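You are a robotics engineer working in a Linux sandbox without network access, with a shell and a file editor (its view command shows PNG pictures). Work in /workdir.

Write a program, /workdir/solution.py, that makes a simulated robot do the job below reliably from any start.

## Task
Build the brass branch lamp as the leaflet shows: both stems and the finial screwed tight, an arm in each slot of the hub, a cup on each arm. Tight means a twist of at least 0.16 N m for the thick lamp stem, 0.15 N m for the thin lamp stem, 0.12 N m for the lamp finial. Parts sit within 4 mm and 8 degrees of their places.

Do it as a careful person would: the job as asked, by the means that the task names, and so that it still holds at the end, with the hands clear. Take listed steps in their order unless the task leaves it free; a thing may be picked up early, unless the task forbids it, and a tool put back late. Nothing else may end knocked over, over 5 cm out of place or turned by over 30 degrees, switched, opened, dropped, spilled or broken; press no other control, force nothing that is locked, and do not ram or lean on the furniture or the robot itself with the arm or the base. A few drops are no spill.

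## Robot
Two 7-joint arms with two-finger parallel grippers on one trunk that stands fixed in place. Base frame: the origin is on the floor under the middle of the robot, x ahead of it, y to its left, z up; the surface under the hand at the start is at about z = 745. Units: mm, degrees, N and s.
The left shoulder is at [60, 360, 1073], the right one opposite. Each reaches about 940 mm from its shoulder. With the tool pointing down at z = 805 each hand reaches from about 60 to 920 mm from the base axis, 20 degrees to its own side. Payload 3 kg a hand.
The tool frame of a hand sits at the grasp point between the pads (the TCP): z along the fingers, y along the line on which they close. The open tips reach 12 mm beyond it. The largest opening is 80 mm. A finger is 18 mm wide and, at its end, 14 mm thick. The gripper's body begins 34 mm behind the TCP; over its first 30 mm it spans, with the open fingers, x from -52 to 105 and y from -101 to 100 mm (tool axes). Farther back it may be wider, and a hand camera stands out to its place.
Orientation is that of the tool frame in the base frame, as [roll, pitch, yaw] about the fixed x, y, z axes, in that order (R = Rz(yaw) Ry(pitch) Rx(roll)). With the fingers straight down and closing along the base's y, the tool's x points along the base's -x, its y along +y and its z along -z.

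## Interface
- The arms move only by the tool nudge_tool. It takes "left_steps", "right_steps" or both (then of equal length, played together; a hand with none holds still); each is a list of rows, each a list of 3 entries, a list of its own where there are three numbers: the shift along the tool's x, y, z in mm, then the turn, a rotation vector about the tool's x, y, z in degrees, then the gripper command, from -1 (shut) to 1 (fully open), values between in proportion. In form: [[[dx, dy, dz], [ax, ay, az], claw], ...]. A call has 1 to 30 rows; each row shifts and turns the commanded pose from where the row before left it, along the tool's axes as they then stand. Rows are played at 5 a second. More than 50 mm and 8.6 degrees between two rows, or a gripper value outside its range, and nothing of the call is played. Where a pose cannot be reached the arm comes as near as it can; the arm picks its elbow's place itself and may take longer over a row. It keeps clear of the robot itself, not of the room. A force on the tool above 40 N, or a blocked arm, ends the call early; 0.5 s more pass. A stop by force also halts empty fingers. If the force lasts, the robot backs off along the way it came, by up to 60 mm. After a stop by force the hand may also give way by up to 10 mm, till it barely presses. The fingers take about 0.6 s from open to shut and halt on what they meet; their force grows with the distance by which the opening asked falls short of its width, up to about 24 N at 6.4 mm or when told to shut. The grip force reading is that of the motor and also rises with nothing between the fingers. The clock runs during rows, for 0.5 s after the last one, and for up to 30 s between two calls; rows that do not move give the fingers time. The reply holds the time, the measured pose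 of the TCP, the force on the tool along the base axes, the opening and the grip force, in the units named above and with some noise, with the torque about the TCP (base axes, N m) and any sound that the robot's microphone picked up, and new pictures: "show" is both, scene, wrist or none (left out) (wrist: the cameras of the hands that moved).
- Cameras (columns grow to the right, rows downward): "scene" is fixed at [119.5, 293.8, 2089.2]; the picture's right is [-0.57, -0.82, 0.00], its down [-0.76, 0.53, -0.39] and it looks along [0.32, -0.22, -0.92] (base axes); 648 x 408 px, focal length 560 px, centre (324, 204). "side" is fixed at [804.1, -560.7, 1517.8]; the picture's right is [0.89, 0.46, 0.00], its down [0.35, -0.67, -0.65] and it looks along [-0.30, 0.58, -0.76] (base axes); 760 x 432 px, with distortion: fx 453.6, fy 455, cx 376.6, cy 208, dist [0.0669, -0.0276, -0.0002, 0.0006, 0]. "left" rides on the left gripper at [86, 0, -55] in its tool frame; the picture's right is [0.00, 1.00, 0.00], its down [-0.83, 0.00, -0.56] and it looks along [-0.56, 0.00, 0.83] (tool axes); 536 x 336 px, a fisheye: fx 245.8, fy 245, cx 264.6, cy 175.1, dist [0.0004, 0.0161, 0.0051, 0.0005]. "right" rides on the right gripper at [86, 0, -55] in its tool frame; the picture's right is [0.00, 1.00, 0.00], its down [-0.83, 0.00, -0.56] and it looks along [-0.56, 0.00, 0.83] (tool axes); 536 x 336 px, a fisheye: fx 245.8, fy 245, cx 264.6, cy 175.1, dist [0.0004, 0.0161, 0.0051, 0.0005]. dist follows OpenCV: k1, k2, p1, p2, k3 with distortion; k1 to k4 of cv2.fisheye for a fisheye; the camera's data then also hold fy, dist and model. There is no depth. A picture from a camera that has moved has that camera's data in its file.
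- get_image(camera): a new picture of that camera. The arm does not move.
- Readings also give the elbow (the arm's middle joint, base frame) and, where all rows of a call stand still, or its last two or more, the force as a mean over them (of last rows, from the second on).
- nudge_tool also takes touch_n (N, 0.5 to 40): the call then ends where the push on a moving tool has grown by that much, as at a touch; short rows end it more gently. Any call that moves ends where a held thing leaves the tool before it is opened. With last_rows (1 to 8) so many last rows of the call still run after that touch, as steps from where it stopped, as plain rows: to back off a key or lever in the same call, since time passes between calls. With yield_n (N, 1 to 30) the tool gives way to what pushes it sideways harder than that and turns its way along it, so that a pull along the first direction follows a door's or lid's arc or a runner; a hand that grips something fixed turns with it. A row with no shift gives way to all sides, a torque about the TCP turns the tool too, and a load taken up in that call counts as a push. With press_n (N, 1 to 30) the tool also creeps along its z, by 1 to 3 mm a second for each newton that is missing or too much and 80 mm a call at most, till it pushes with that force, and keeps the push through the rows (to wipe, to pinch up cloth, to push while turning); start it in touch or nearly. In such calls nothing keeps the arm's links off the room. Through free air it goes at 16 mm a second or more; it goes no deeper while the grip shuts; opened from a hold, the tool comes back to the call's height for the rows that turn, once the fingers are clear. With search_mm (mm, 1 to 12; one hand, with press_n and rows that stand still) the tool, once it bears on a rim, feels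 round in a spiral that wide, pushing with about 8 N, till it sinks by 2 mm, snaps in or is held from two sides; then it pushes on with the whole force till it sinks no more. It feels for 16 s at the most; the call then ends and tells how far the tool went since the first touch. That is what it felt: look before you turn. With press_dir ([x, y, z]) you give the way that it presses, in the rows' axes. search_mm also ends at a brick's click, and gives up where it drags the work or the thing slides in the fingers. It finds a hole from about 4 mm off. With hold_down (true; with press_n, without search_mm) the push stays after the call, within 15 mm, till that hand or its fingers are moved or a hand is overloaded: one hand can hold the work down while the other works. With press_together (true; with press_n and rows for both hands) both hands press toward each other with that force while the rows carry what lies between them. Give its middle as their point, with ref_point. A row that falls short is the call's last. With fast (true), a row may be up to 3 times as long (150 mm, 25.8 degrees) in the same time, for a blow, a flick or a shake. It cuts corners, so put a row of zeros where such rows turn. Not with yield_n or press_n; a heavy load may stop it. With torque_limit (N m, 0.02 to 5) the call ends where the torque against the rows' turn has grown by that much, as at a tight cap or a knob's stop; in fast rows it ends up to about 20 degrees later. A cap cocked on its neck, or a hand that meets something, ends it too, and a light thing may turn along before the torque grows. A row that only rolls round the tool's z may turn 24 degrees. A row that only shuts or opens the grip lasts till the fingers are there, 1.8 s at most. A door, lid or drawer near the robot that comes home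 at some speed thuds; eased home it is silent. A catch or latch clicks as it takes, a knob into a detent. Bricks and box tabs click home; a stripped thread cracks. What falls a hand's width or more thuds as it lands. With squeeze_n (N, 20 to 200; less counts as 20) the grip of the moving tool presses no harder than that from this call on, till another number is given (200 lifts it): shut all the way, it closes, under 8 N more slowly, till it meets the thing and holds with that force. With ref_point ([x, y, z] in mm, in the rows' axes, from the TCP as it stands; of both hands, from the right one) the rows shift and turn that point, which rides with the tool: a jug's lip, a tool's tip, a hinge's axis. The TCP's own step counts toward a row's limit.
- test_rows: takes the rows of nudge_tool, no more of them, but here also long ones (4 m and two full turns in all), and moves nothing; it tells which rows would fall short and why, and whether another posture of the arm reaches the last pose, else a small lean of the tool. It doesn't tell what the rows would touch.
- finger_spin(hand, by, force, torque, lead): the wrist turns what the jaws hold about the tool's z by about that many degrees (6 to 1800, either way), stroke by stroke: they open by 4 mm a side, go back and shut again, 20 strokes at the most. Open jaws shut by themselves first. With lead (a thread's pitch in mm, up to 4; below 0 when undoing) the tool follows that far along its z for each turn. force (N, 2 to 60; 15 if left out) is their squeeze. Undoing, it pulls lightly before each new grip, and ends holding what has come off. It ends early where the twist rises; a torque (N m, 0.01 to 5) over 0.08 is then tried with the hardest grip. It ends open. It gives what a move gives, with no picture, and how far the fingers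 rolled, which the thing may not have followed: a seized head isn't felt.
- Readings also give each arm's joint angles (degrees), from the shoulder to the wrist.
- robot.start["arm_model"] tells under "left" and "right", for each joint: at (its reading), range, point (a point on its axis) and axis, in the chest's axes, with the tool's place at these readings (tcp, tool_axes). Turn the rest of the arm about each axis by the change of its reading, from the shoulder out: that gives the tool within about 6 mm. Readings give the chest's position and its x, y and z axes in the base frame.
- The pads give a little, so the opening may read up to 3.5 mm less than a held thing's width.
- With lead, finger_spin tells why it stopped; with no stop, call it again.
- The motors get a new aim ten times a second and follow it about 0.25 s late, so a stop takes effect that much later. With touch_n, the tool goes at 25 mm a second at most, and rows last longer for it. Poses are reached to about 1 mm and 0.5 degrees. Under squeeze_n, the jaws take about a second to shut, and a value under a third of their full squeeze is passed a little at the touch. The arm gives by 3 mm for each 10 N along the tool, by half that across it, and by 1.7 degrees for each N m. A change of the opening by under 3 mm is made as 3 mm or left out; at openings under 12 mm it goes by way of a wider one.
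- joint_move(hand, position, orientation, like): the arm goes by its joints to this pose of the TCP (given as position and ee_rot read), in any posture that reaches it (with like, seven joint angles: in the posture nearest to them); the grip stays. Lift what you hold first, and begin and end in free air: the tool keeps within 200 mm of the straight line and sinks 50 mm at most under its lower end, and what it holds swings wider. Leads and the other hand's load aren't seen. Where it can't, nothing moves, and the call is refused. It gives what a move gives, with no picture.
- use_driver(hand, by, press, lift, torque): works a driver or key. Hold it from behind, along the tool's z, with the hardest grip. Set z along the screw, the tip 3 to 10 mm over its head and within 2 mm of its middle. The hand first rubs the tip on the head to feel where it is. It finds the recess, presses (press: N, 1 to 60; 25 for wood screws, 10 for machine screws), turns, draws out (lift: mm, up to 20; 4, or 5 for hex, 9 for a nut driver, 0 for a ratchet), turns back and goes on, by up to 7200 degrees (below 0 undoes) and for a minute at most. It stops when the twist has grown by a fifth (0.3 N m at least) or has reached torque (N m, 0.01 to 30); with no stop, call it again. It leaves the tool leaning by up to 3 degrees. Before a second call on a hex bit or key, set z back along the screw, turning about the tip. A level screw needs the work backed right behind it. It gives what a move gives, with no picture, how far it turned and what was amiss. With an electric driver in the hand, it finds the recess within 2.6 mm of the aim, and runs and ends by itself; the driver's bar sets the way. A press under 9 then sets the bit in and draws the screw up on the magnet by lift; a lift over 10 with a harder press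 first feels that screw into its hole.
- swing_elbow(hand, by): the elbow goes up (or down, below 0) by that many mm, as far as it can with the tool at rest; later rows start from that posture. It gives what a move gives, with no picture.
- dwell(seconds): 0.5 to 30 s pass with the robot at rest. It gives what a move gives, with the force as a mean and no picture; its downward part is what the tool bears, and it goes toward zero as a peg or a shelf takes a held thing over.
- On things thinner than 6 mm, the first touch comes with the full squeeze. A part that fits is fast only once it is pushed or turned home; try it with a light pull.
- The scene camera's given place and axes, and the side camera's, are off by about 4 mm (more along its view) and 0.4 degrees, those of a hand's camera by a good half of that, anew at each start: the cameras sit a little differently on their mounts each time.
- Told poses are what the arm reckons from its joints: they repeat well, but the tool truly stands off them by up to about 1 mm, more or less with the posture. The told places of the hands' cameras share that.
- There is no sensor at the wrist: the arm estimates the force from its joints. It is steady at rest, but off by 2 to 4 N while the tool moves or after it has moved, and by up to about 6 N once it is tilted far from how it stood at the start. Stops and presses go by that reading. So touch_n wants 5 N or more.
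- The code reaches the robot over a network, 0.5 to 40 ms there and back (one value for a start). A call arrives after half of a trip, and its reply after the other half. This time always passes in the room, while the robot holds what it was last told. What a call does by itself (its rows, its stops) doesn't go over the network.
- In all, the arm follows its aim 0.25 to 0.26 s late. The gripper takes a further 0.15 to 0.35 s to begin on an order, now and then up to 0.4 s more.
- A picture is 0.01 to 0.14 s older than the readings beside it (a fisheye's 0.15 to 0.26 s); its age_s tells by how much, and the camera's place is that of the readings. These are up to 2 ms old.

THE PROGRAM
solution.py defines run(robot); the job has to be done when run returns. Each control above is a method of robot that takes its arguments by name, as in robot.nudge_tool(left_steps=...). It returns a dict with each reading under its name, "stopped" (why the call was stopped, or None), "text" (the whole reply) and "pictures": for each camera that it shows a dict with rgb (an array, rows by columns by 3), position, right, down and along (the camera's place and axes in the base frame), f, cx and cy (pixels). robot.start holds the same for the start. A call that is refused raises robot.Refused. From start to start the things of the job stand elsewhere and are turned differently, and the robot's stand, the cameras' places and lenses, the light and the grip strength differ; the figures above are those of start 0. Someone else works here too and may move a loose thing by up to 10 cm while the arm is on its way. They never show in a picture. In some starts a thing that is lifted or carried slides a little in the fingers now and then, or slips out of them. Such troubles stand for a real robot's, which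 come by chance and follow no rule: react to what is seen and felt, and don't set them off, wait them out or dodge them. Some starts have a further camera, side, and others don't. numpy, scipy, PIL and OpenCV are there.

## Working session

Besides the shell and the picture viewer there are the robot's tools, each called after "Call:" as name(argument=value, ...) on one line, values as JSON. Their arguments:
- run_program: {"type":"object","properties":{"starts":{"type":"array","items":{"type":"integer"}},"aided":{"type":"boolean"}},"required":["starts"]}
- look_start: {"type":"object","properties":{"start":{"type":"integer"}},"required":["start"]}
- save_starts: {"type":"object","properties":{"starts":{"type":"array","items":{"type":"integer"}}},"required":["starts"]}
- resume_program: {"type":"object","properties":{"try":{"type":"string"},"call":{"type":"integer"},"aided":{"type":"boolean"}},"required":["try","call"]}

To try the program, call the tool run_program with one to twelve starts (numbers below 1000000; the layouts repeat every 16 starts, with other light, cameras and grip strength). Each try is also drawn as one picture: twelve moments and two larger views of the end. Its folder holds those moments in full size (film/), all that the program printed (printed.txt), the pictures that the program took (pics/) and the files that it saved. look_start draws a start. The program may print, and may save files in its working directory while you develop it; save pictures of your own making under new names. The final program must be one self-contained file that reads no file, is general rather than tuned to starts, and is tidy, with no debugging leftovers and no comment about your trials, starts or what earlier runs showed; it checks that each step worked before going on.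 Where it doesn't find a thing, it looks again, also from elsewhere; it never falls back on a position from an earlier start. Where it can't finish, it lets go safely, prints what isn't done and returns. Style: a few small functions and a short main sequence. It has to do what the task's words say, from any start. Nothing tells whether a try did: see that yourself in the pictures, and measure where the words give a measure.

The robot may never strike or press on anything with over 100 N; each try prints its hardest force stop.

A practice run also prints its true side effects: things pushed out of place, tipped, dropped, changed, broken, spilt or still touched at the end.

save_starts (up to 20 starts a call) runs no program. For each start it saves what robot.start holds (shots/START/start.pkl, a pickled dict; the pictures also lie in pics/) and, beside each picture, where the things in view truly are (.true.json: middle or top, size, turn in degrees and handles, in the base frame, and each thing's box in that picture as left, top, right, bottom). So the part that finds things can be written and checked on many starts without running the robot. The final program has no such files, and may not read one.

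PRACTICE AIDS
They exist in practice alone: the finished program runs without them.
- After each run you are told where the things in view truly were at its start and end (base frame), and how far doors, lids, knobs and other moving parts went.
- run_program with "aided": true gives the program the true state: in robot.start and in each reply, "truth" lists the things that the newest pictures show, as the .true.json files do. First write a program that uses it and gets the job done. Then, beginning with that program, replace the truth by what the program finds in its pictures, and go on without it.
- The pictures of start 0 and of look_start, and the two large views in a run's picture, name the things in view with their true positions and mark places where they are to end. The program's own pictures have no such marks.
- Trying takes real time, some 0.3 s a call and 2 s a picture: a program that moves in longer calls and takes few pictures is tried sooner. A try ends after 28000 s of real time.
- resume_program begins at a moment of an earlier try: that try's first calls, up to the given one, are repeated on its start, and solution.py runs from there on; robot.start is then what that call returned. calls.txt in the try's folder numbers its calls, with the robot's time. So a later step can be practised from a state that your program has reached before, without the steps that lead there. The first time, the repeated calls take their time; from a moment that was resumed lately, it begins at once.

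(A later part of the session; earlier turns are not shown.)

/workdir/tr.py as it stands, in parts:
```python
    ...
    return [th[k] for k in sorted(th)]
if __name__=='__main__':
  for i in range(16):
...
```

View /workdir/v/all_side_1.png

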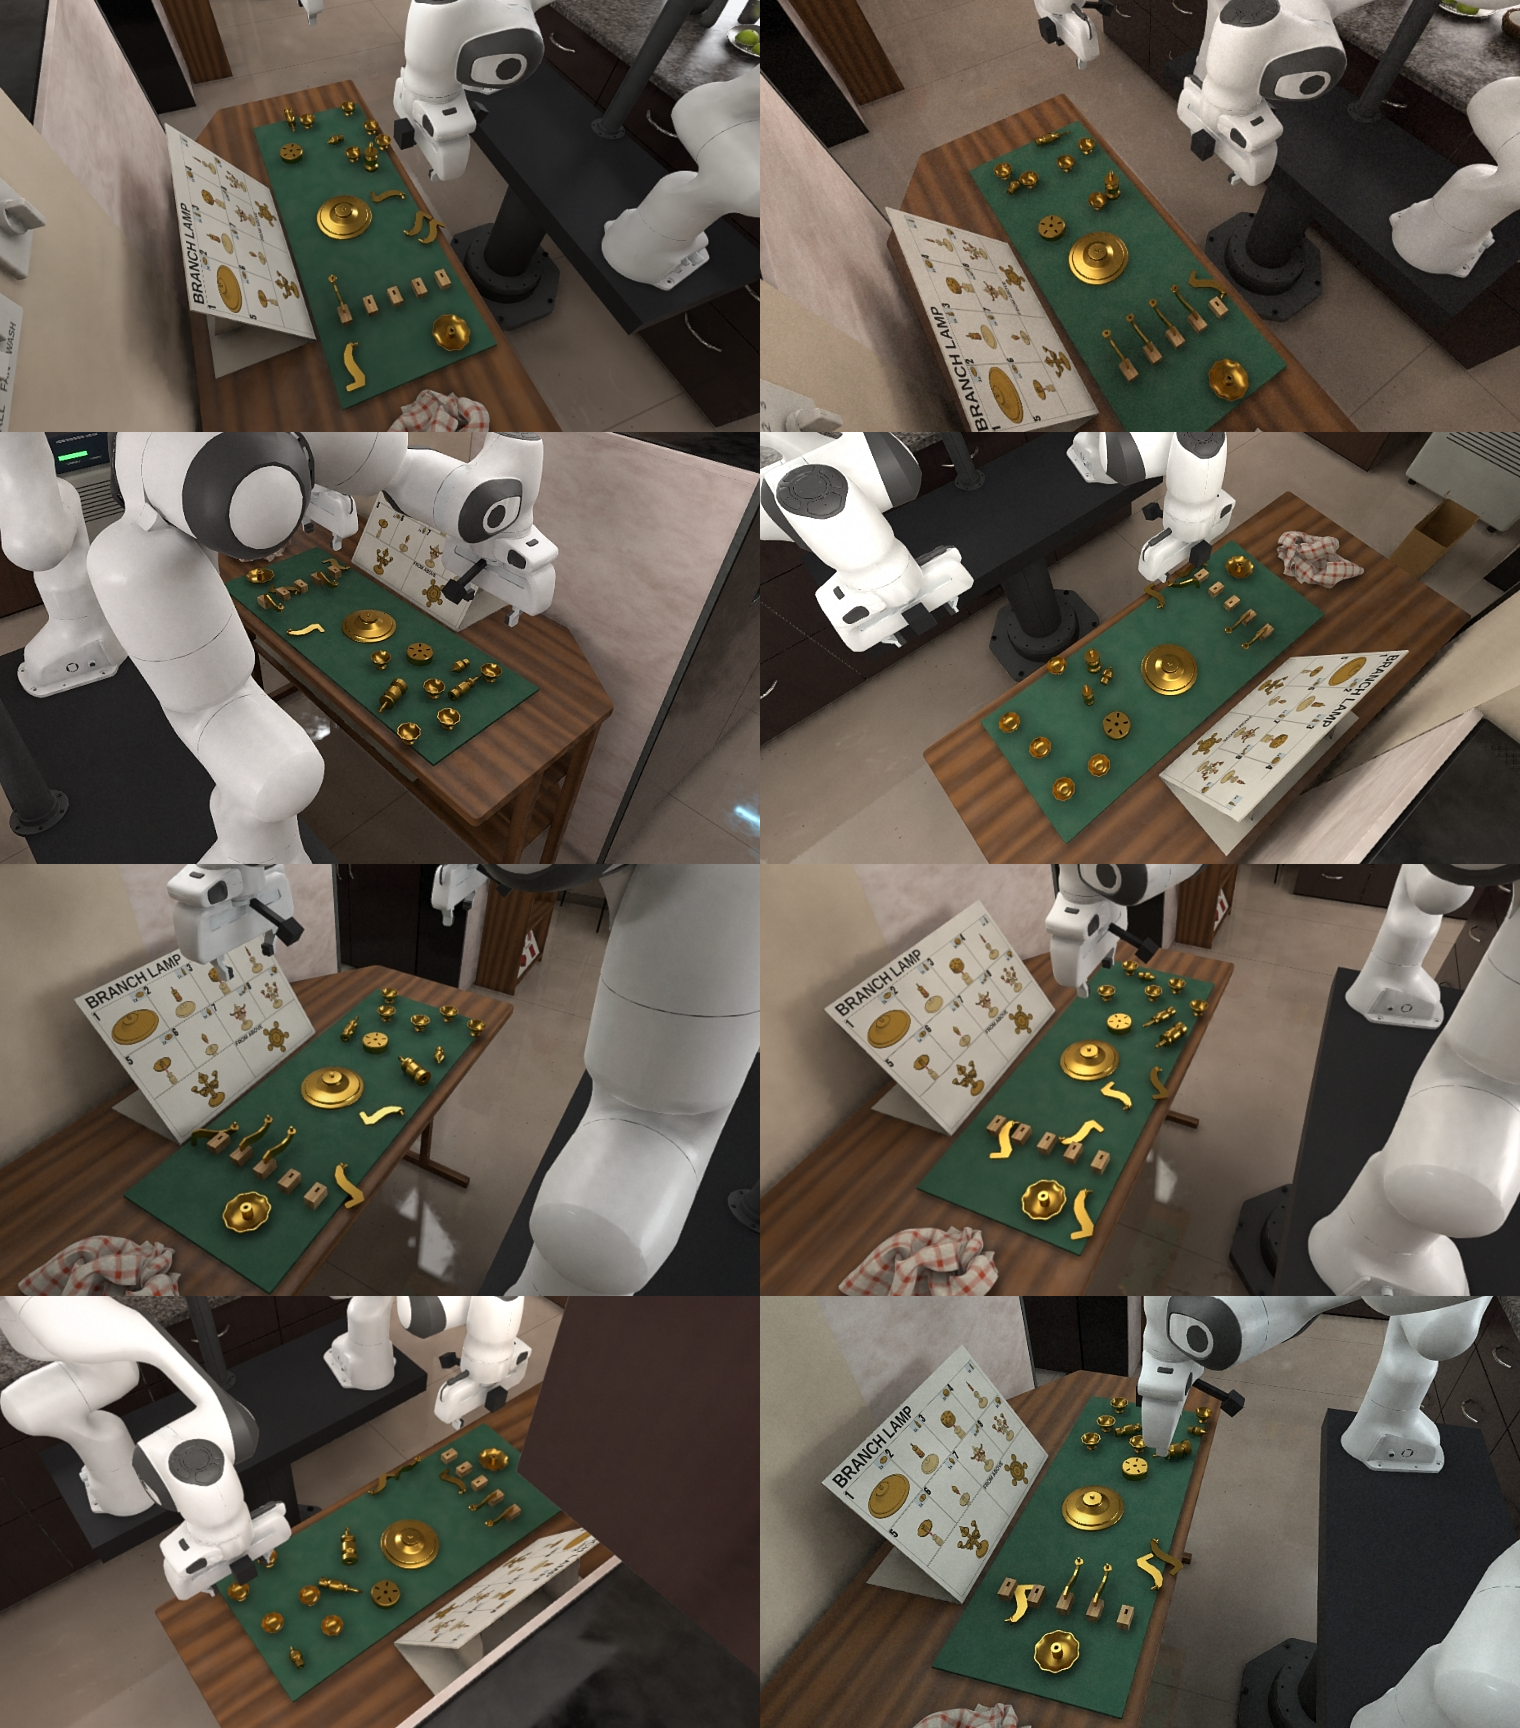

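```bash
cd /workdir; cat > base.py <<'E'
import numpy as np, cv2, time
from scipy.spatial.transform import Rotation as Rot
np.set_printoptions(precision=2,suppress=True,linewidth=160)
DOWN=np.diag([-1.,1,-1])
def rot(axis,deg):
    a=np.array(axis,float); return Rot.from_rotvec(a/np.linalg.norm(a)*np.radians(deg)).as_matrix()
X,Y,Z=np.eye(3)
class H:
    def __init__(s,robot,name):
        s.r=robot; s.n=name; s.last=robot.start; s.g=robot.start[name+'_grip_width']/40-1
    @property
    def p(s): return np.array(s.last[s.n+'_position'])
    @property
    def R(s): return Rot.from_euler('xyz',s.last[s.n+'_ee_rot'],degrees=True).as_matrix()
    def rows(s,p,R,g=None,mm=45,deg=8):
        if g is not None: s.g=g
        p0,R0=s.p,s.R
        rv=Rot.from_matrix(R0.T@R).as_rotvec(degrees=True)
        n=int(max(1,np.ceil(np.linalg.norm(p-p0)/mm),np.ceil(np.linalg.norm(rv)/deg)))
        out=[]
        for i in range(n):
            Ri=R0@Rot.from_rotvec(rv*i/n,degrees=True).as_matrix()
            out.append([(Ri.T@(p-p0)/n).tolist(),(rv/n).tolist(),s.g])
        return out
    def play(s,rows,**k):
        k.setdefault('show','none')
        for i in range(0,len(rows),30):
            s.last=s.r.nudge_tool(**{s.n+'_steps':rows[i:i+30]},**k)
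            if s.last['stopped']: print('STOP',s.last['stopped']); break
        return s.last
    def go(s,p,R=None,g=None,mm=45,deg=8,**k):
        R=s.R if R is None else R
        p=np.array(p,float)
        s.play(s.rows(p,R,g,mm,deg),**k)
        print(s.n,'t',s.last['t'],'err',s.p-p,Rot.from_matrix(s.R@R.T).as_rotvec(degrees=True),'F',s.last[s.n+'_force'],'w',s.last[s.n+'_grip_width'])
        return s.last
    def pic(s,cam=None):
        return s.r.get_image(camera=cam or s.n)
E
cat > exp.py <<'E'
def run(robot):
    L=H(robot,'left'); R=H(robot,'right')
    print([m for m in dir(robot) if not m.startswith('_')])
    def view(h,t,yaw,back,tilt=0):
        Rm=rot(Z,yaw)@DOWN@rot(Y,tilt)
        h.go(np.array(t)-Rm@[0,0,back],Rm)
        t0=time.time(); r=h.pic(); print('pic',time.time()-t0)
        return r
    # start 11
    L.go([560,330,1000],DOWN)
    R.go([560,-160,1000],DOWN)
    r=view(R,[571,-101,843],0,25); print(r['text'])
    view(R,[571,-101,820],0,60,-30)
    view(R,[631,-161,830],30,50,-30)
    view(R,[631,-161,847],30,25,0)
    view(R,[612,-92,865],0,0,0)
    view(R,[718,-152,775],0,90,0)
    view(R,[752,-315,780],0,40,0)
    view(R,[752,-315,770],0,60,-30)
    R.go([560,-360,1000],DOWN)
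    view(L,[691,29,794],0,100,0)
    view(L,[691,29,794],0,30,0)
    view(L,[691,29,794],0,50,-30)
    view(L,[716,227,794],0,50,0)
    view(L,[716,227,784],0,50,-30)
    view(L,[596,366,777],0,40,0)
    view(L,[596,366,777],0,50,-30)
    view(L,[518,143,760],0,60,0)
    view(L,[540,234,760],0,70,0)
    L.go([560,330,1000],DOWN,g=-1); L.go(L.p); L.pic()
    r=robot.test_rows(left_steps=[[[100,0,0],[0,0,0],1],[[-900,0,0],[0,0,0],1]]); print(r)
E
cat base.py exp.py > solution.py
```

```text
(no output)
```

Call:
run_program(starts=[11])

```text
start 11: the program ran to its end; ended at 32 s after 41 calls; force stops 0; side effects: none; picture: runs/002_start11/film.png
truly, at the start (base frame, mm): slotted lamp hub middle [718.0, -152.0, 764.0], turned -67.0 degrees; lamp arm middle [513.0, 274.0, 756.0], turned 84.0 degrees; lamp arm middle [540.0, 214.0, 767.0], turned -133.0 degrees; lamp arm middle [518.0, 143.0, 756.0], turned -4.0 degrees; lamp arm middle [716.0, 227.0, 776.0], turned -90.0 degrees; lamp arm middle [771.0, 227.0, 776.0], turned -90.0 degrees; wick cup middle [523.0, -169.0, 766.0], turned 80.0 degrees; wick cup middle [654.0, -304.0, 766.0], turned -161.0 degrees; wick cup middle [762.0, -234.0, 766.0], turned -127.0 degrees; wick cup middle [567.0, -323.0, 766.0], turned 65.0 degrees; wick cup middle [752.0, -315.0, 766.0], turned 125.0 degrees; top dish middle [596.0, 366.0, 765.0], turned -111.0 degrees; thick lamp stem middle [571.0, -101.0, 798.0], turned -90.0 degrees; thin lamp stem middle [631.0, -161.0, 800.0], turned -90.0 degrees; lamp finial middle [612.0, -92.0, 765.0], turned 39.0 degrees; lamp foot middle [691.0, 29.0, 773.0], turned -90.0 degrees
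truly, at the end (base frame, mm): slotted lamp hub middle [718.0, -152.0, 764.0], turned -67.0 degrees; lamp arm middle [513.0, 274.0, 756.0], turned 84.0 degrees; lamp arm middle [540.0, 214.0, 767.0], turned -133.0 degrees; lamp arm middle [518.0, 143.0, 756.0], turned -4.0 degrees; lamp arm middle [716.0, 227.0, 776.0], turned -90.0 degrees; lamp arm middle [771.0, 227.0, 776.0], turned -90.0 degrees; wick cup middle [523.0, -169.0, 766.0], turned 80.0 degrees; wick cup middle [654.0, -304.0, 766.0], turned -161.0 degrees; wick cup middle [762.0, -234.0, 766.0], turned -127.0 degrees; wick cup middle [567.0, -323.0, 766.0], turned 65.0 degrees; wick cup middle [752.0, -315.0, 766.0], turned 125.0 degrees; top dish middle [596.0, 366.0, 765.0], turned -111.0 degrees; thick lamp stem middle [571.0, -101.0, 798.0], turned -90.0 degrees; thin lamp stem middle [631.0, -161.0, 800.0], turned -90.0 degrees; lamp finial middle [612.0, -92.0, 765.0], turned 39.0 degrees; teacloth middle [695.0, 533.0, 768.0], its own corners [[662.0, 518.0, 745.0], [731.0, 462.0, 746.0], [775.0, 602.0, 746.0], [605.0, 585.0, 746.0]], 29% lying open
['Refused', 'start']
left t 1.6 err [-0.3  0.1  0.6] [-0.2 -0.1 -0.1] F [2.5, -1.2, 0.2] w 80.0
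right t 3.1 err [0.1 0.4 0.1] [-0.1  0.1  0. ] F [-1.9, 0.7, 1.4] w 80.0
right t 4.4 err [0.1 0.1 0.2] [-0.1  0.  -0. ] F [-1.1, 1.1, 0.7] w 80.0
pic 0.6932806968688965
taken
right t 5.8 err [ 0.   -0.2   0.14] [ 0.17 -0.2   0.2 ] F [-1.7, -0.6, 0.5] w 80.0
pic 1.2169947624206543
right t 7.6 err [-0.05 -0.7  -0.5 ] [-0.02 -0.13 -0.05] F [-2.5, -1.1, -0.6] w 80.0
pic 0.6880302429199219
right t 9.0 err [-0.7  0.1 -0.2] [ 0.15  0.55 -0.3 ] F [-1.2, 1.2, -0.1] w 80.0
pic 0.6725504398345947
right t 10.3 err [ 0.2 -0.1 -0.2] [-0.2 -0.3  0.1] F [0.0, 0.2, 1.3] w 80.0
pic 0.5792453289031982
right t 11.4 err [0.4 0.1 0. ] [-0.1  0.1  0. ] F [-1.5, 1.9, 0.4] w 80.0
pic 0.7422475814819336
right t 13.0 err [-0.1 -0.2 -0.3] [ 0.1  0.1 -0. ] F [-0.6, 2.0, -0.2] w 80.0
pic 0.7314655780792236
right t 14.6 err [ 0.6   1.   -0.26] [ 0.09 -0.4   0.25] F [-2.4, -0.6, -0.2] w 80.0
pic 0.726125955581665
right t 16.4 err [0.  0.3 0.1] [-0. -0.  0.] F [-0.2, 2.3, -0.5] w 80.0
left t 18.7 err [ 0.2 -0.4 -1.8] [ 0.2  0.1 -0. ] F [3.2, -0.5, 0.9] w 80.0
pic 0.8014400005340576
left t 19.7 err [-0.2  0.8  0.1] [ 0.2  0.1 -0. ] F [1.3, -0.6, -0.4] w 80.0
pic 0.5625944137573242
left t 21.2 err [-0.3 -0.6 -0.7] [-0.35 -0.1   0.2 ] F [1.8, -1.8, -1.7] w 80.0
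pic 0.5647084712982178
left t 22.8 err [0.7 0.3 1.5] [ 0.1 -0.  -0.2] F [4.3, -0.6, 1.3] w 80.0
pic 0.6368997097015381
left t 24.3 err [ 0.5 -0.2  0.5] [-0.09  0.1  -0.25] F [2.2, -2.5, 0.1] w 80.0
pic 0.7541506290435791
left t 25.8 err [-1.3 -0.1  0.4] [ 0.  -0.3  0.2] F [2.7, 0.7, -0.7] w 80.0
pic 0.5090689659118652
left t 27.3 err [ 0.1  0.3 -0.3] [0.17 0.   0.1 ] F [2.6, -0.4, -0.3] w 80.0
pic 0.5394654273986816
left t 29.0 err [-0.3 -1.1 -0.7] [0.4 0.1 0.2] F [2.4, -1.3, 0.4] w 80.0
pic 0.5646398067474365
left t 30.2 err [0.3 0.4 0.4] [-0.5 -0.   0. ] F [2.3, -0.1, 1.3] w 80.0
pic 0.5999798774719238
left t 31.7 err [1.  0.  0.1] [-0.2  0.2  0. ] F [3.3, -0.2, 1.1] w 0.0
left t 32.5 err [ 0.1 -0.4 -0.1] [ 0.1 -0.  -0. ] F [3.2, -0.2, 1.6] w 0.0
{'stopped': None, 'text': 'left hand would fall short: row 2 (row 2: the arm is stretched; short by 507.0 mm and 0.0 degrees; no clear posture reaches the last pose from here)', 'left hand would fall short': 'row 2 (row 2: the arm is stretched; short by 507.0 mm and 0.0 degrees; no clear posture reaches the last pose from here)', 'pictures': {}}
```

```bash
cd /workdir; ls runs/002_start11 runs/002_start11/pics; head -5 runs/002_start11/calls.txt | cut -c1-400; cat > mont.py <<'E'
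import sys,glob,numpy as np,cv2
def mont(files,out,cols=3,scale=1.0,crop=None):
    ims=[]
    for f in files:
        im=cv2.imread(f) if isinstance(f,str) else f
        if crop: im=im[crop[1]:crop[3],crop[0]:crop[2]]
        im=cv2.resize(im,None,fx=scale,fy=scale,interpolation=cv2.INTER_CUBIC if scale>1 else cv2.INTER_AREA)
        if isinstance(f,str): cv2.putText(im,f.split('/')[-1][:-4],(3,14),0,0.5,(0,255,255),1)
        ims.append(im)
    h=max(i.shape[0] for i in ims); w=max(i.shape[1] for i in ims)
    ims=[np.pad(i,((0,h-i.shape[0]),(0,w-i.shape[1]),(0,0))) for i in ims]
    while len(ims)%cols: ims.append(ims[0]*0)
    cv2.imwrite(out,np.vstack([np.hstack(ims[i:i+cols]) for i in range(0,len(ims),cols)]))
if __name__=='__main__':
    mont(sys.argv[4:],sys.argv[1],int(sys.argv[2]),float(sys.argv[3]))
E
python3 mont.py v/a.png 3 1 $(ls runs/002_start11/pics/*.png | grep -v 000_ | head -9); python3 mont.py v/b.png 3 1 $(ls runs/002_start11/pics/*.png | grep -v 000_ | tail -n +10)
```

```text
runs/002_start11:
calls.txt
film
film.png
pics
printed.txt
solution.py

runs/002_start11/pics:
000_left.json
000_left.png
000_right.json
000_right.png
000_scene.json
000_scene.png
000_side.json
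000_side.png
004_right.json
004_right.png
007_right.json
007_right.png
009_right.json
009_right.png
011_right.json
011_right.png
013_right.json
013_right.png
016_right.json
016_right.png
018_right.json
018_right.png
020_right.json
020_right.png
024_left.json
024_left.png
026_left.json
026_left.png
028_left.json
028_left.png
030_left.json
030_left.png
033_left.json
033_left.png
035_left.json
035_left.png
037_left.json
037_left.png
039_left.json
039_left.png
042_left.json
042_left.png
045_left.json
045_left.png
1 1.6 s nudge_tool
2 3.1 s nudge_tool
3 4.4 s nudge_tool
4 4.4 s get_image
5 5.8 s nudge_tool
```

View /workdir/v/a.png

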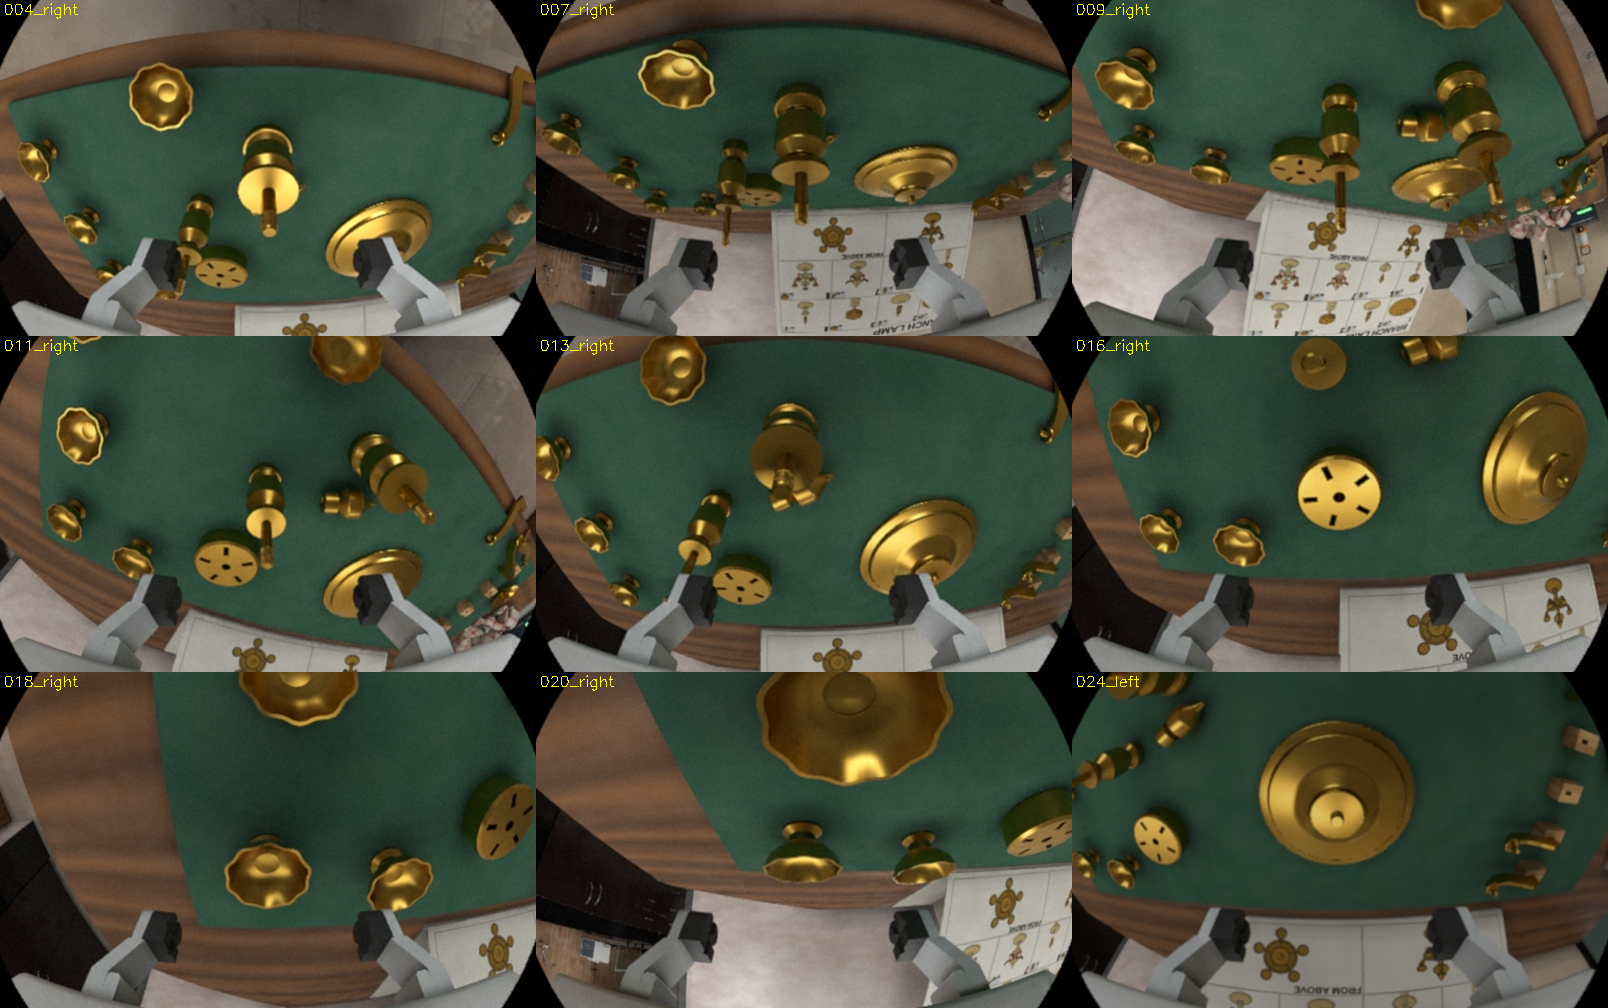

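View /workdir/v/b.png

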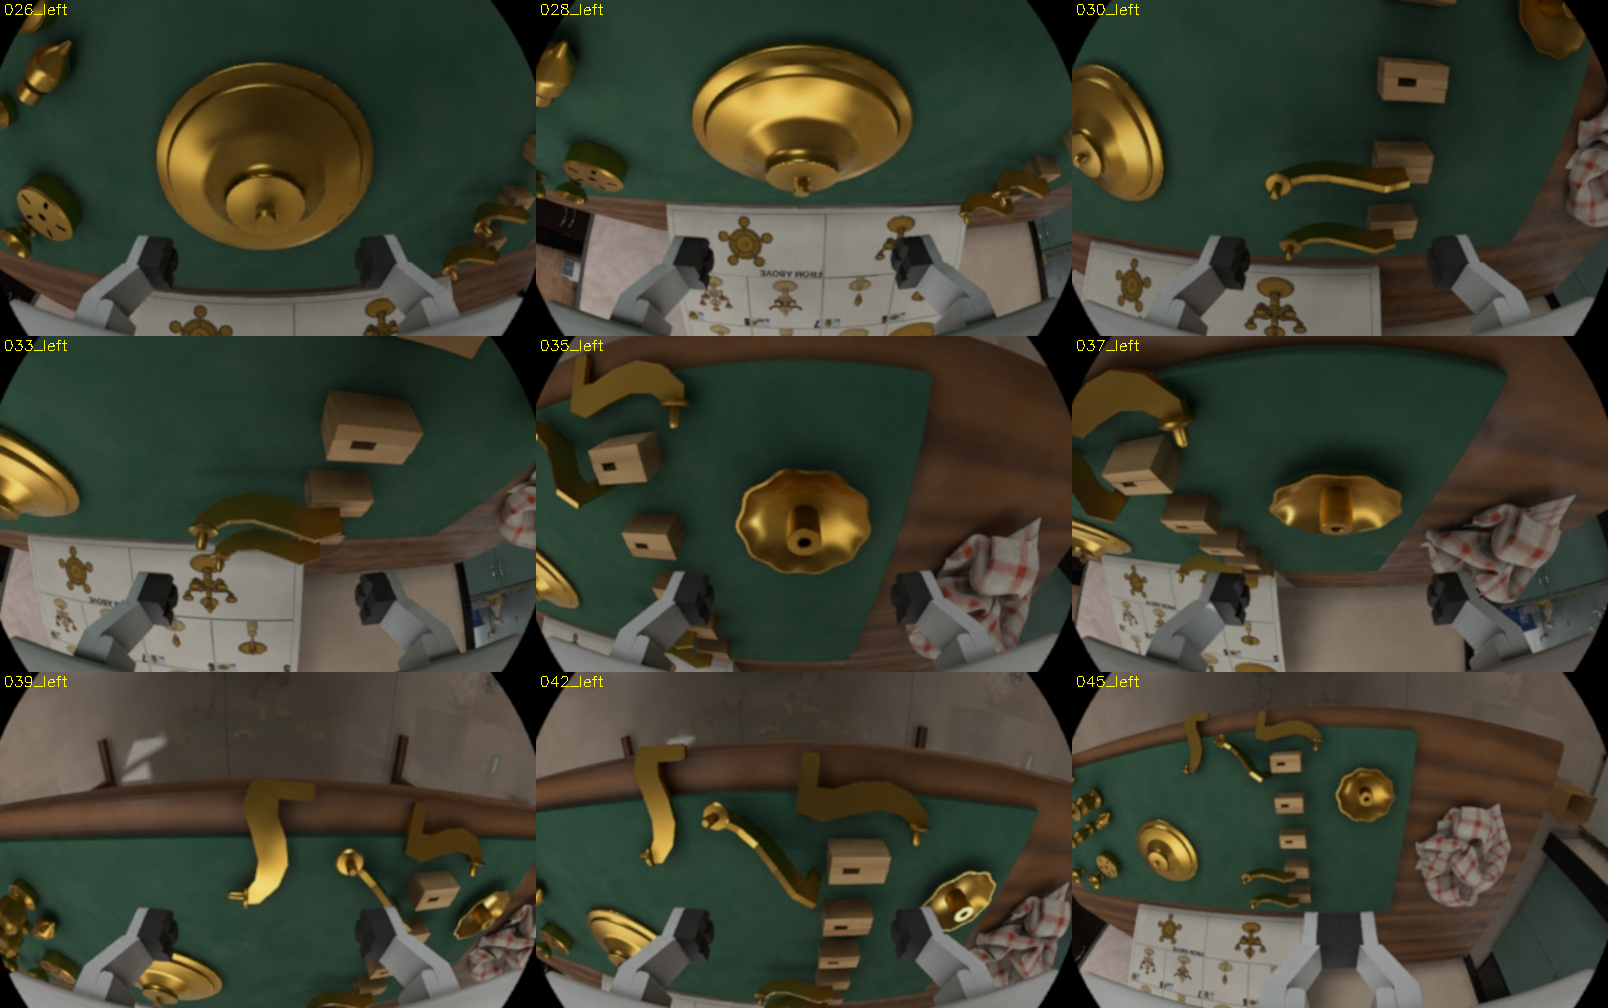

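```bash
cd /workdir; cat > exp.py <<'E'
CAM=np.array([86,0,-55.])
def run(robot):
    L=H(robot,'left'); R=H(robot,'right')
    def view(h,t,yaw,dist,el=90,off=0):
        # camera sees t from elevation el, off = degrees of t above the picture's middle
        d=rot(Z,yaw)@np.array([np.cos(np.radians(el)),0,-np.sin(np.radians(el))])
        Rm=rot(Z,yaw)@DOWN@rot(Y,el-56-off)
        c=np.array(t)-d*dist
        h.go(c-Rm@CAM,Rm); h.go(c-Rm@CAM,Rm)
        return h.pic()
    L.go([560,330,1000],DOWN)
    R.go([560,-160,1000],DOWN)
    view(R,[624,-163,770],11,110,90,25)
    view(R,[624,-163,770],-79,110,90,25)
    view(R,[571,-40,765],-64,110,90,25)
    view(R,[571,-40,765],26,110,90,25)
    view(R,[559,-95,765],-24,110,90,25)
    view(R,[559,-95,765],-24,110,50,10)
    view(R,[741,-61,775],0,100,90,25)
    view(R,[741,-61,775],60,100,90,25)
    view(R,[741,-61,765],0,120,35,10)
    R.go([560,-160,900],DOWN)
    view(R,[551,-275,766],0,100,90,25)
    view(R,[551,-275,766],0,100,20,20)
    view(R,[551,-275,766],0,100,35,10)
    R.go([560,-360,1000],DOWN)
    view(L,[541,164,758],0,100,90,25)
    view(L,[541,164,758],60,100,90,25)
    view(L,[541,164,758],-60,100,50,10)
    view(L,[541,164,758],60,100,50,10)
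    view(L,[551,300,773],0,100,90,25)
    view(L,[597,439,765],0,100,90,25)
    view(L,[597,439,765],0,130,20,20)
    L.go([500,200,900],DOWN)
    view(L,[691,79,780],0,200,20,20)
    L.go([500,200,900],DOWN)
    view(L,[691,79,780],0,120,90,20)
    view(L,[691,79,780],0,120,45,10)
    L.go([680,79,1000],DOWN)
    view(L,[900,79,900],0,250,20,0)
    L.go([560,200,1000],DOWN)
    view(L,[606,277,780],0,100,90,25)
E
cat base.py exp.py > solution.py
```

```text
(no output)
```

Call:
run_program(starts=[0])

```text
start 0: the program ran to its end; ended at 92 s after 80 calls; force stops 0; side effects: none; picture: runs/003_start0/film.png
truly, at the start (base frame, mm): slotted lamp hub middle [741.0, -61.0, 764.0], turned -90.0 degrees; lamp arm middle [541.0, 164.0, 758.0], turned 100.0 degrees; lamp arm middle [606.0, 277.0, 776.0], turned -90.0 degrees; lamp arm middle [661.0, 277.0, 776.0], turned -90.0 degrees; lamp arm middle [716.0, 277.0, 776.0], turned -90.0 degrees; lamp arm middle [771.0, 277.0, 776.0], turned -90.0 degrees; wick cup middle [539.0, -208.0, 766.0], turned 165.0 degrees; wick cup middle [651.0, -226.0, 766.0], turned 109.0 degrees; wick cup middle [737.0, -251.0, 766.0], turned -107.0 degrees; wick cup middle [551.0, -275.0, 766.0], turned -159.0 degrees; wick cup middle [737.0, -127.0, 766.0], turned 16.0 degrees; top dish middle [597.0, 439.0, 765.0], turned -173.0 degrees; thick lamp stem middle [624.0, -163.0, 770.0], turned 11.0 degrees; thin lamp stem middle [571.0, -40.0, 765.0], turned -154.0 degrees; lamp finial middle [559.0, -95.0, 765.0], turned 66.0 degrees; green parts board middle [671.0, 79.0, 759.0], turned -90.0 degrees
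truly, at the end (base frame, mm): slotted lamp hub middle [741.0, -61.0, 764.0], turned -90.0 degrees; lamp arm middle [541.0, 164.0, 758.0], turned 100.0 degrees; lamp arm middle [606.0, 277.0, 776.0], turned -90.0 degrees; lamp arm middle [661.0, 277.0, 776.0], turned -90.0 degrees; lamp arm middle [716.0, 277.0, 776.0], turned -90.0 degrees; lamp arm middle [771.0, 277.0, 776.0], turned -90.0 degrees; wick cup middle [539.0, -208.0, 766.0], turned 165.0 degrees; wick cup middle [651.0, -226.0, 766.0], turned 109.0 degrees; wick cup middle [737.0, -251.0, 766.0], turned -107.0 degrees; wick cup middle [551.0, -275.0, 766.0], turned -159.0 degrees; wick cup middle [737.0, -127.0, 766.0], turned 16.0 degrees; top dish middle [597.0, 439.0, 765.0], turned -173.0 degrees; thick lamp stem middle [624.0, -163.0, 770.0], turned 11.0 degrees; thin lamp stem middle [590.0, -18.0, 765.0], turned -43.0 degrees; lamp finial middle [561.0, -96.0, 765.0], turned -11.0 degrees; green parts board middle [671.0, 79.0, 759.0], turned -90.0 degrees
.4] w 80.0
right t 42.0 err [-0.53 -0.3   0.19] [ 0.17 -0.   -0.2 ] F [-0.3, -0.9, -0.4] w 80.0
right t 43.5 err [ 0.17  0.3  -0.01] [ 0.09  0.1  -0.15] F [-0.3, 0.3, -0.8] w 80.0
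right t 45.8 err [1.3 1.1 0.1] [-0.  -0.   0.3] F [-0.6, -0.7, -0.4] w 80.0
left t 47.8 err [ 0.36  1.3  -0.92] [0.1  0.1  0.38] F [0.7, -0.5, 1.0] w 80.0
left t 48.5 err [ 0.46 -0.4   0.08] [ 0.1  -0.   -0.22] F [0.2, -0.6, -0.1] w 80.0
left t 50.7 err [0.43 0.19 0.48] [ 0.04 -0.14  0.12] F [0.8, -1.4, -0.3] w 80.0
left t 51.5 err [-1.27 -0.11 -0.62] [ 0.04 -0.14  0.02] F [1.7, -0.5, 0.1] w 80.0
left t 55.2 err [ 0.33 -0.35  0.86] [ 0.21  0.23 -0.33] F [1.0, 0.2, -0.1] w 80.0
left t 56.0 err [ 0.73  0.75 -0.54] [-0.17 -0.1   0.3 ] F [1.0, -1.6, -0.2] w 80.0
left t 59.7 err [-0.17 -0.25  0.36] [-0.13 -0.03 -0.13] F [1.1, 0.4, 0.7] w 80.0
left t 60.4 err [-0.47 -0.65 -0.64] [-0.13 -0.03 -0.03] F [-0.2, 0.3, 0.6] w 80.0
left t 62.9 err [-0.04  1.2   0.18] [ 0.2   0.2  -0.03] F [1.6, 0.0, 0.5] w 80.0
left t 63.6 err [ 0.16 -0.4   0.18] [ 0.2   0.2  -0.03] F [1.9, 0.7, -1.2] w 80.0
left t 65.0 err [-1.14 -0.3  -0.12] [-0.2  -0.1   0.33] F [1.2, -0.3, 1.3] w 80.0
left t 65.8 err [-0.14  0.1  -0.42] [-0.1  -0.1  -0.18] F [0.9, 0.5, 0.9] w 80.0
left t 69.1 err [0.67 0.   0.8 ] [ 0.11 -0.3  -0.13] F [-0.8, -1.4, 0.7] w 80.0
left t 69.8 err [-0.43  0.   -0.3 ] [-0.   0.4  0.3] F [0.3, -1.9, 1.2] w 80.0
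left t 72.5 err [-0.4  0.5  0.1] [ 0.1 -0.3  0. ] F [0.1, 0.6, 0.4] w 80.0
left t 74.6 err [-0.35 -1.3  -0.65] [-0.06  0.2   0.02] F [0.2, -0.9, 0.2] w 80.0
left t 75.3 err [0.55 0.2  0.15] [-0.06  0.2  -0.08] F [-0.6, -0.5, -0.4] w 80.0
left t 77.3 err [-1.3  0.5 -0.1] [-0.  -0.2 -0.1] F [1.9, 1.3, -0.5] w 80.0
left t 79.8 err [ 0.96  0.4  -0.23] [-0.  -0.2 -0.1] F [1.4, -0.1, 0.6] w 80.0
left t 80.6 err [ 0.46  0.8  -0.23] [ 0.29  0.1  -0.07] F [1.4, -0.2, 0.1] w 80.0
left t 82.5 err [-1.05 -0.8   0.37] [-0.28 -0.    0.19] F [0.2, -0.4, 0.8] w 80.0
left t 83.2 err [-0.15 -0.6  -0.13] [-0.28 -0.    0.19] F [0.9, -1.3, 0.2] w 80.0
left t 84.6 err [1.1 0.3 0.3] [ 0.3 -0.2  0. ] F [0.6, 0.2, 0.0] w 80.0
left t 86.3 err [-0.08 -1.4  -0.26] [-0.24  0.3  -0.28] F [-1.3, -0.6, 0.4] w 80.0
left t 87.0 err [-0.38  0.1  -0.86] [0.16 0.1  0.32] F [0.3, -0.3, -0.6] w 80.0
left t 89.0 err [1.1 0.8 0. ] [-0.  -0.3 -0.3] F [0.1, 0.5, -1.4] w 80.0
left t 90.8 err [-1.24  0.5  -0.32] [0.1  0.2  0.28] F [0.2, 1.2, 0.8] w 80.0
left t 91.5 err [-0.44 -0.2   0.48] [ 0.1   0.1  -0.22] F [0.3, 0.3, -0.9] w 80.0
```

```bash
cd /workdir; head -32 runs/003_start0/printed.txt | cut -c1-100; python3 mont.py v/a.png 3 1 $(ls runs/003_start0/pics/*right.png | grep -v 000_); python3 mont.py v/b.png 3 1 $(ls runs/003_start0/pics/*left.png | grep -v 000_ )
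```

```text
left t 1.6 err [-0.4  0.1  0.4] [-0.2  0.  -0.1] F [1.0, -0.4, 1.1] w 80.0
right t 3.3 err [-0.1 -1.8  0.2] [ 0. -0. -0.] F [0.1, -0.8, -1.7] w 80.0
right t 5.8 err [-0.23  1.83  0.48] [-0.1  -0.02 -0.18] F [-0.5, -1.5, -2.2] w 80.0
right t 6.5 err [ 0.07  0.23 -0.32] [-0.1  -0.02  0.32] F [-0.2, 2.1, 0.5] w 80.0
right t 9.5 err [0.03 0.83 0.38] [ 0.41 -0.02 -0.22] F [-0.2, 1.0, -0.3] w 80.0
right t 10.2 err [ 0.33 -1.17 -0.42] [-0.04  0.19  0.23] F [-0.5, 0.1, -1.6] w 80.0
right t 11.6 err [-0.26  0.21 -0.42] [-0.4  -0.09 -0.28] F [-1.3, -1.1, 0.1] w 80.0
right t 12.4 err [0.64 0.11 0.38] [ 0.45 -0.    0.17] F [0.8, -2.8, -0.1] w 80.0
right t 15.5 err [-0.51  0.34 -0.92] [-0.35  0.05  0.25] F [-1.5, -1.4, -1.2] w 80.0
right t 16.2 err [ 0.29 -0.36  0.08] [ 0.13 -0.27 -0.4 ] F [-1.9, -1.3, -1.6] w 80.0
right t 18.2 err [0.66 0.45 0.08] [-0.23  0.21  0.25] F [0.2, 0.6, -0.5] w 80.0
right t 18.9 err [-0.24 -0.35 -0.12] [ 0.18 -0.08  0.17] F [0.0, -1.0, -0.7] w 80.0
right t 21.1 err [ 0.72 -0.87 -0.  ] [ 0.03  0.31 -0.33] F [2.0, -1.4, -0.9] w 80.0
right t 22.0 err [-0.38  0.93  0.2 ] [-0.26 -0.11  0.14] F [0.7, -0.4, -1.2] w 80.0
right t 24.4 err [-29.14  -5.6    1.78] [-0.27 -2.99 -2.67] F [0.4, -1.0, 0.7] w 80.0
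right t 25.1 err [-28.94  -5.6    1.98] [-0.27 -2.99 -2.67] F [0.6, -0.9, 0.3] w 80.0
right t 25.9 err [  8.13 -69.81   2.08] [  1.43  -2.93 -60.56] F [1.6, -1.6, 0.3] w 80.0
right t 26.8 err [  4.93 -66.01   2.38] [  1.01  -2.81 -56.41] F [-0.5, -1.6, 0.5] w 80.0
right t 28.9 err [ 0.05  0.3  -0.98] [ 0.43 -0.1   0.06] F [1.7, -1.1, -2.4] w 80.0
right t 29.6 err [0.35 0.   0.42] [-0.09  0.3   0.05] F [2.4, -2.2, -0.5] w 80.0
right t 31.4 err [-1.4  0.4 -0.7] [-0.1 -0.5 -0. ] F [-0.5, 1.7, -2.0] w 80.0
right t 33.5 err [-1.04  1.3   0.68] [ 0.   0.2 -0.1] F [0.4, -1.2, -1.3] w 80.0
right t 35.0 err [ 0.76 -0.7   0.18] [ 0.   0.2 -0.1] F [-0.3, 1.0, -0.7] w 80.0
right t 39.1 err [-0.32  0.4  -0.44] [-0.22 -0.2   0.07] F [0.9, -2.4, -0.4] w 80.0
right t 39.8 err [-0.22  0.2  -0.74] [-0.28 -0.1   0.09] F [0.7, -2.0, -0.4] w 80.0
right t 42.0 err [-0.53 -0.3   0.19] [ 0.17 -0.   -0.2 ] F [-0.3, -0.9, -0.4] w 80.0
right t 43.5 err [ 0.17  0.3  -0.01] [ 0.09  0.1  -0.15] F [-0.3, 0.3, -0.8] w 80.0
right t 45.8 err [1.3 1.1 0.1] [-0.  -0.   0.3] F [-0.6, -0.7, -0.4] w 80.0
left t 47.8 err [ 0.36  1.3  -0.92] [0.1  0.1  0.38] F [0.7, -0.5, 1.0] w 80.0
left t 48.5 err [ 0.46 -0.4   0.08] [ 0.1  -0.   -0.22] F [0.2, -0.6, -0.1] w 80.0
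left t 50.7 err [0.43 0.19 0.48] [ 0.04 -0.14  0.12] F [0.8, -1.4, -0.3] w 80.0
left t 51.5 err [-1.27 -0.11 -0.62] [ 0.04 -0.14  0.02] F [1.7, -0.5, 0.1] w 80.0
```

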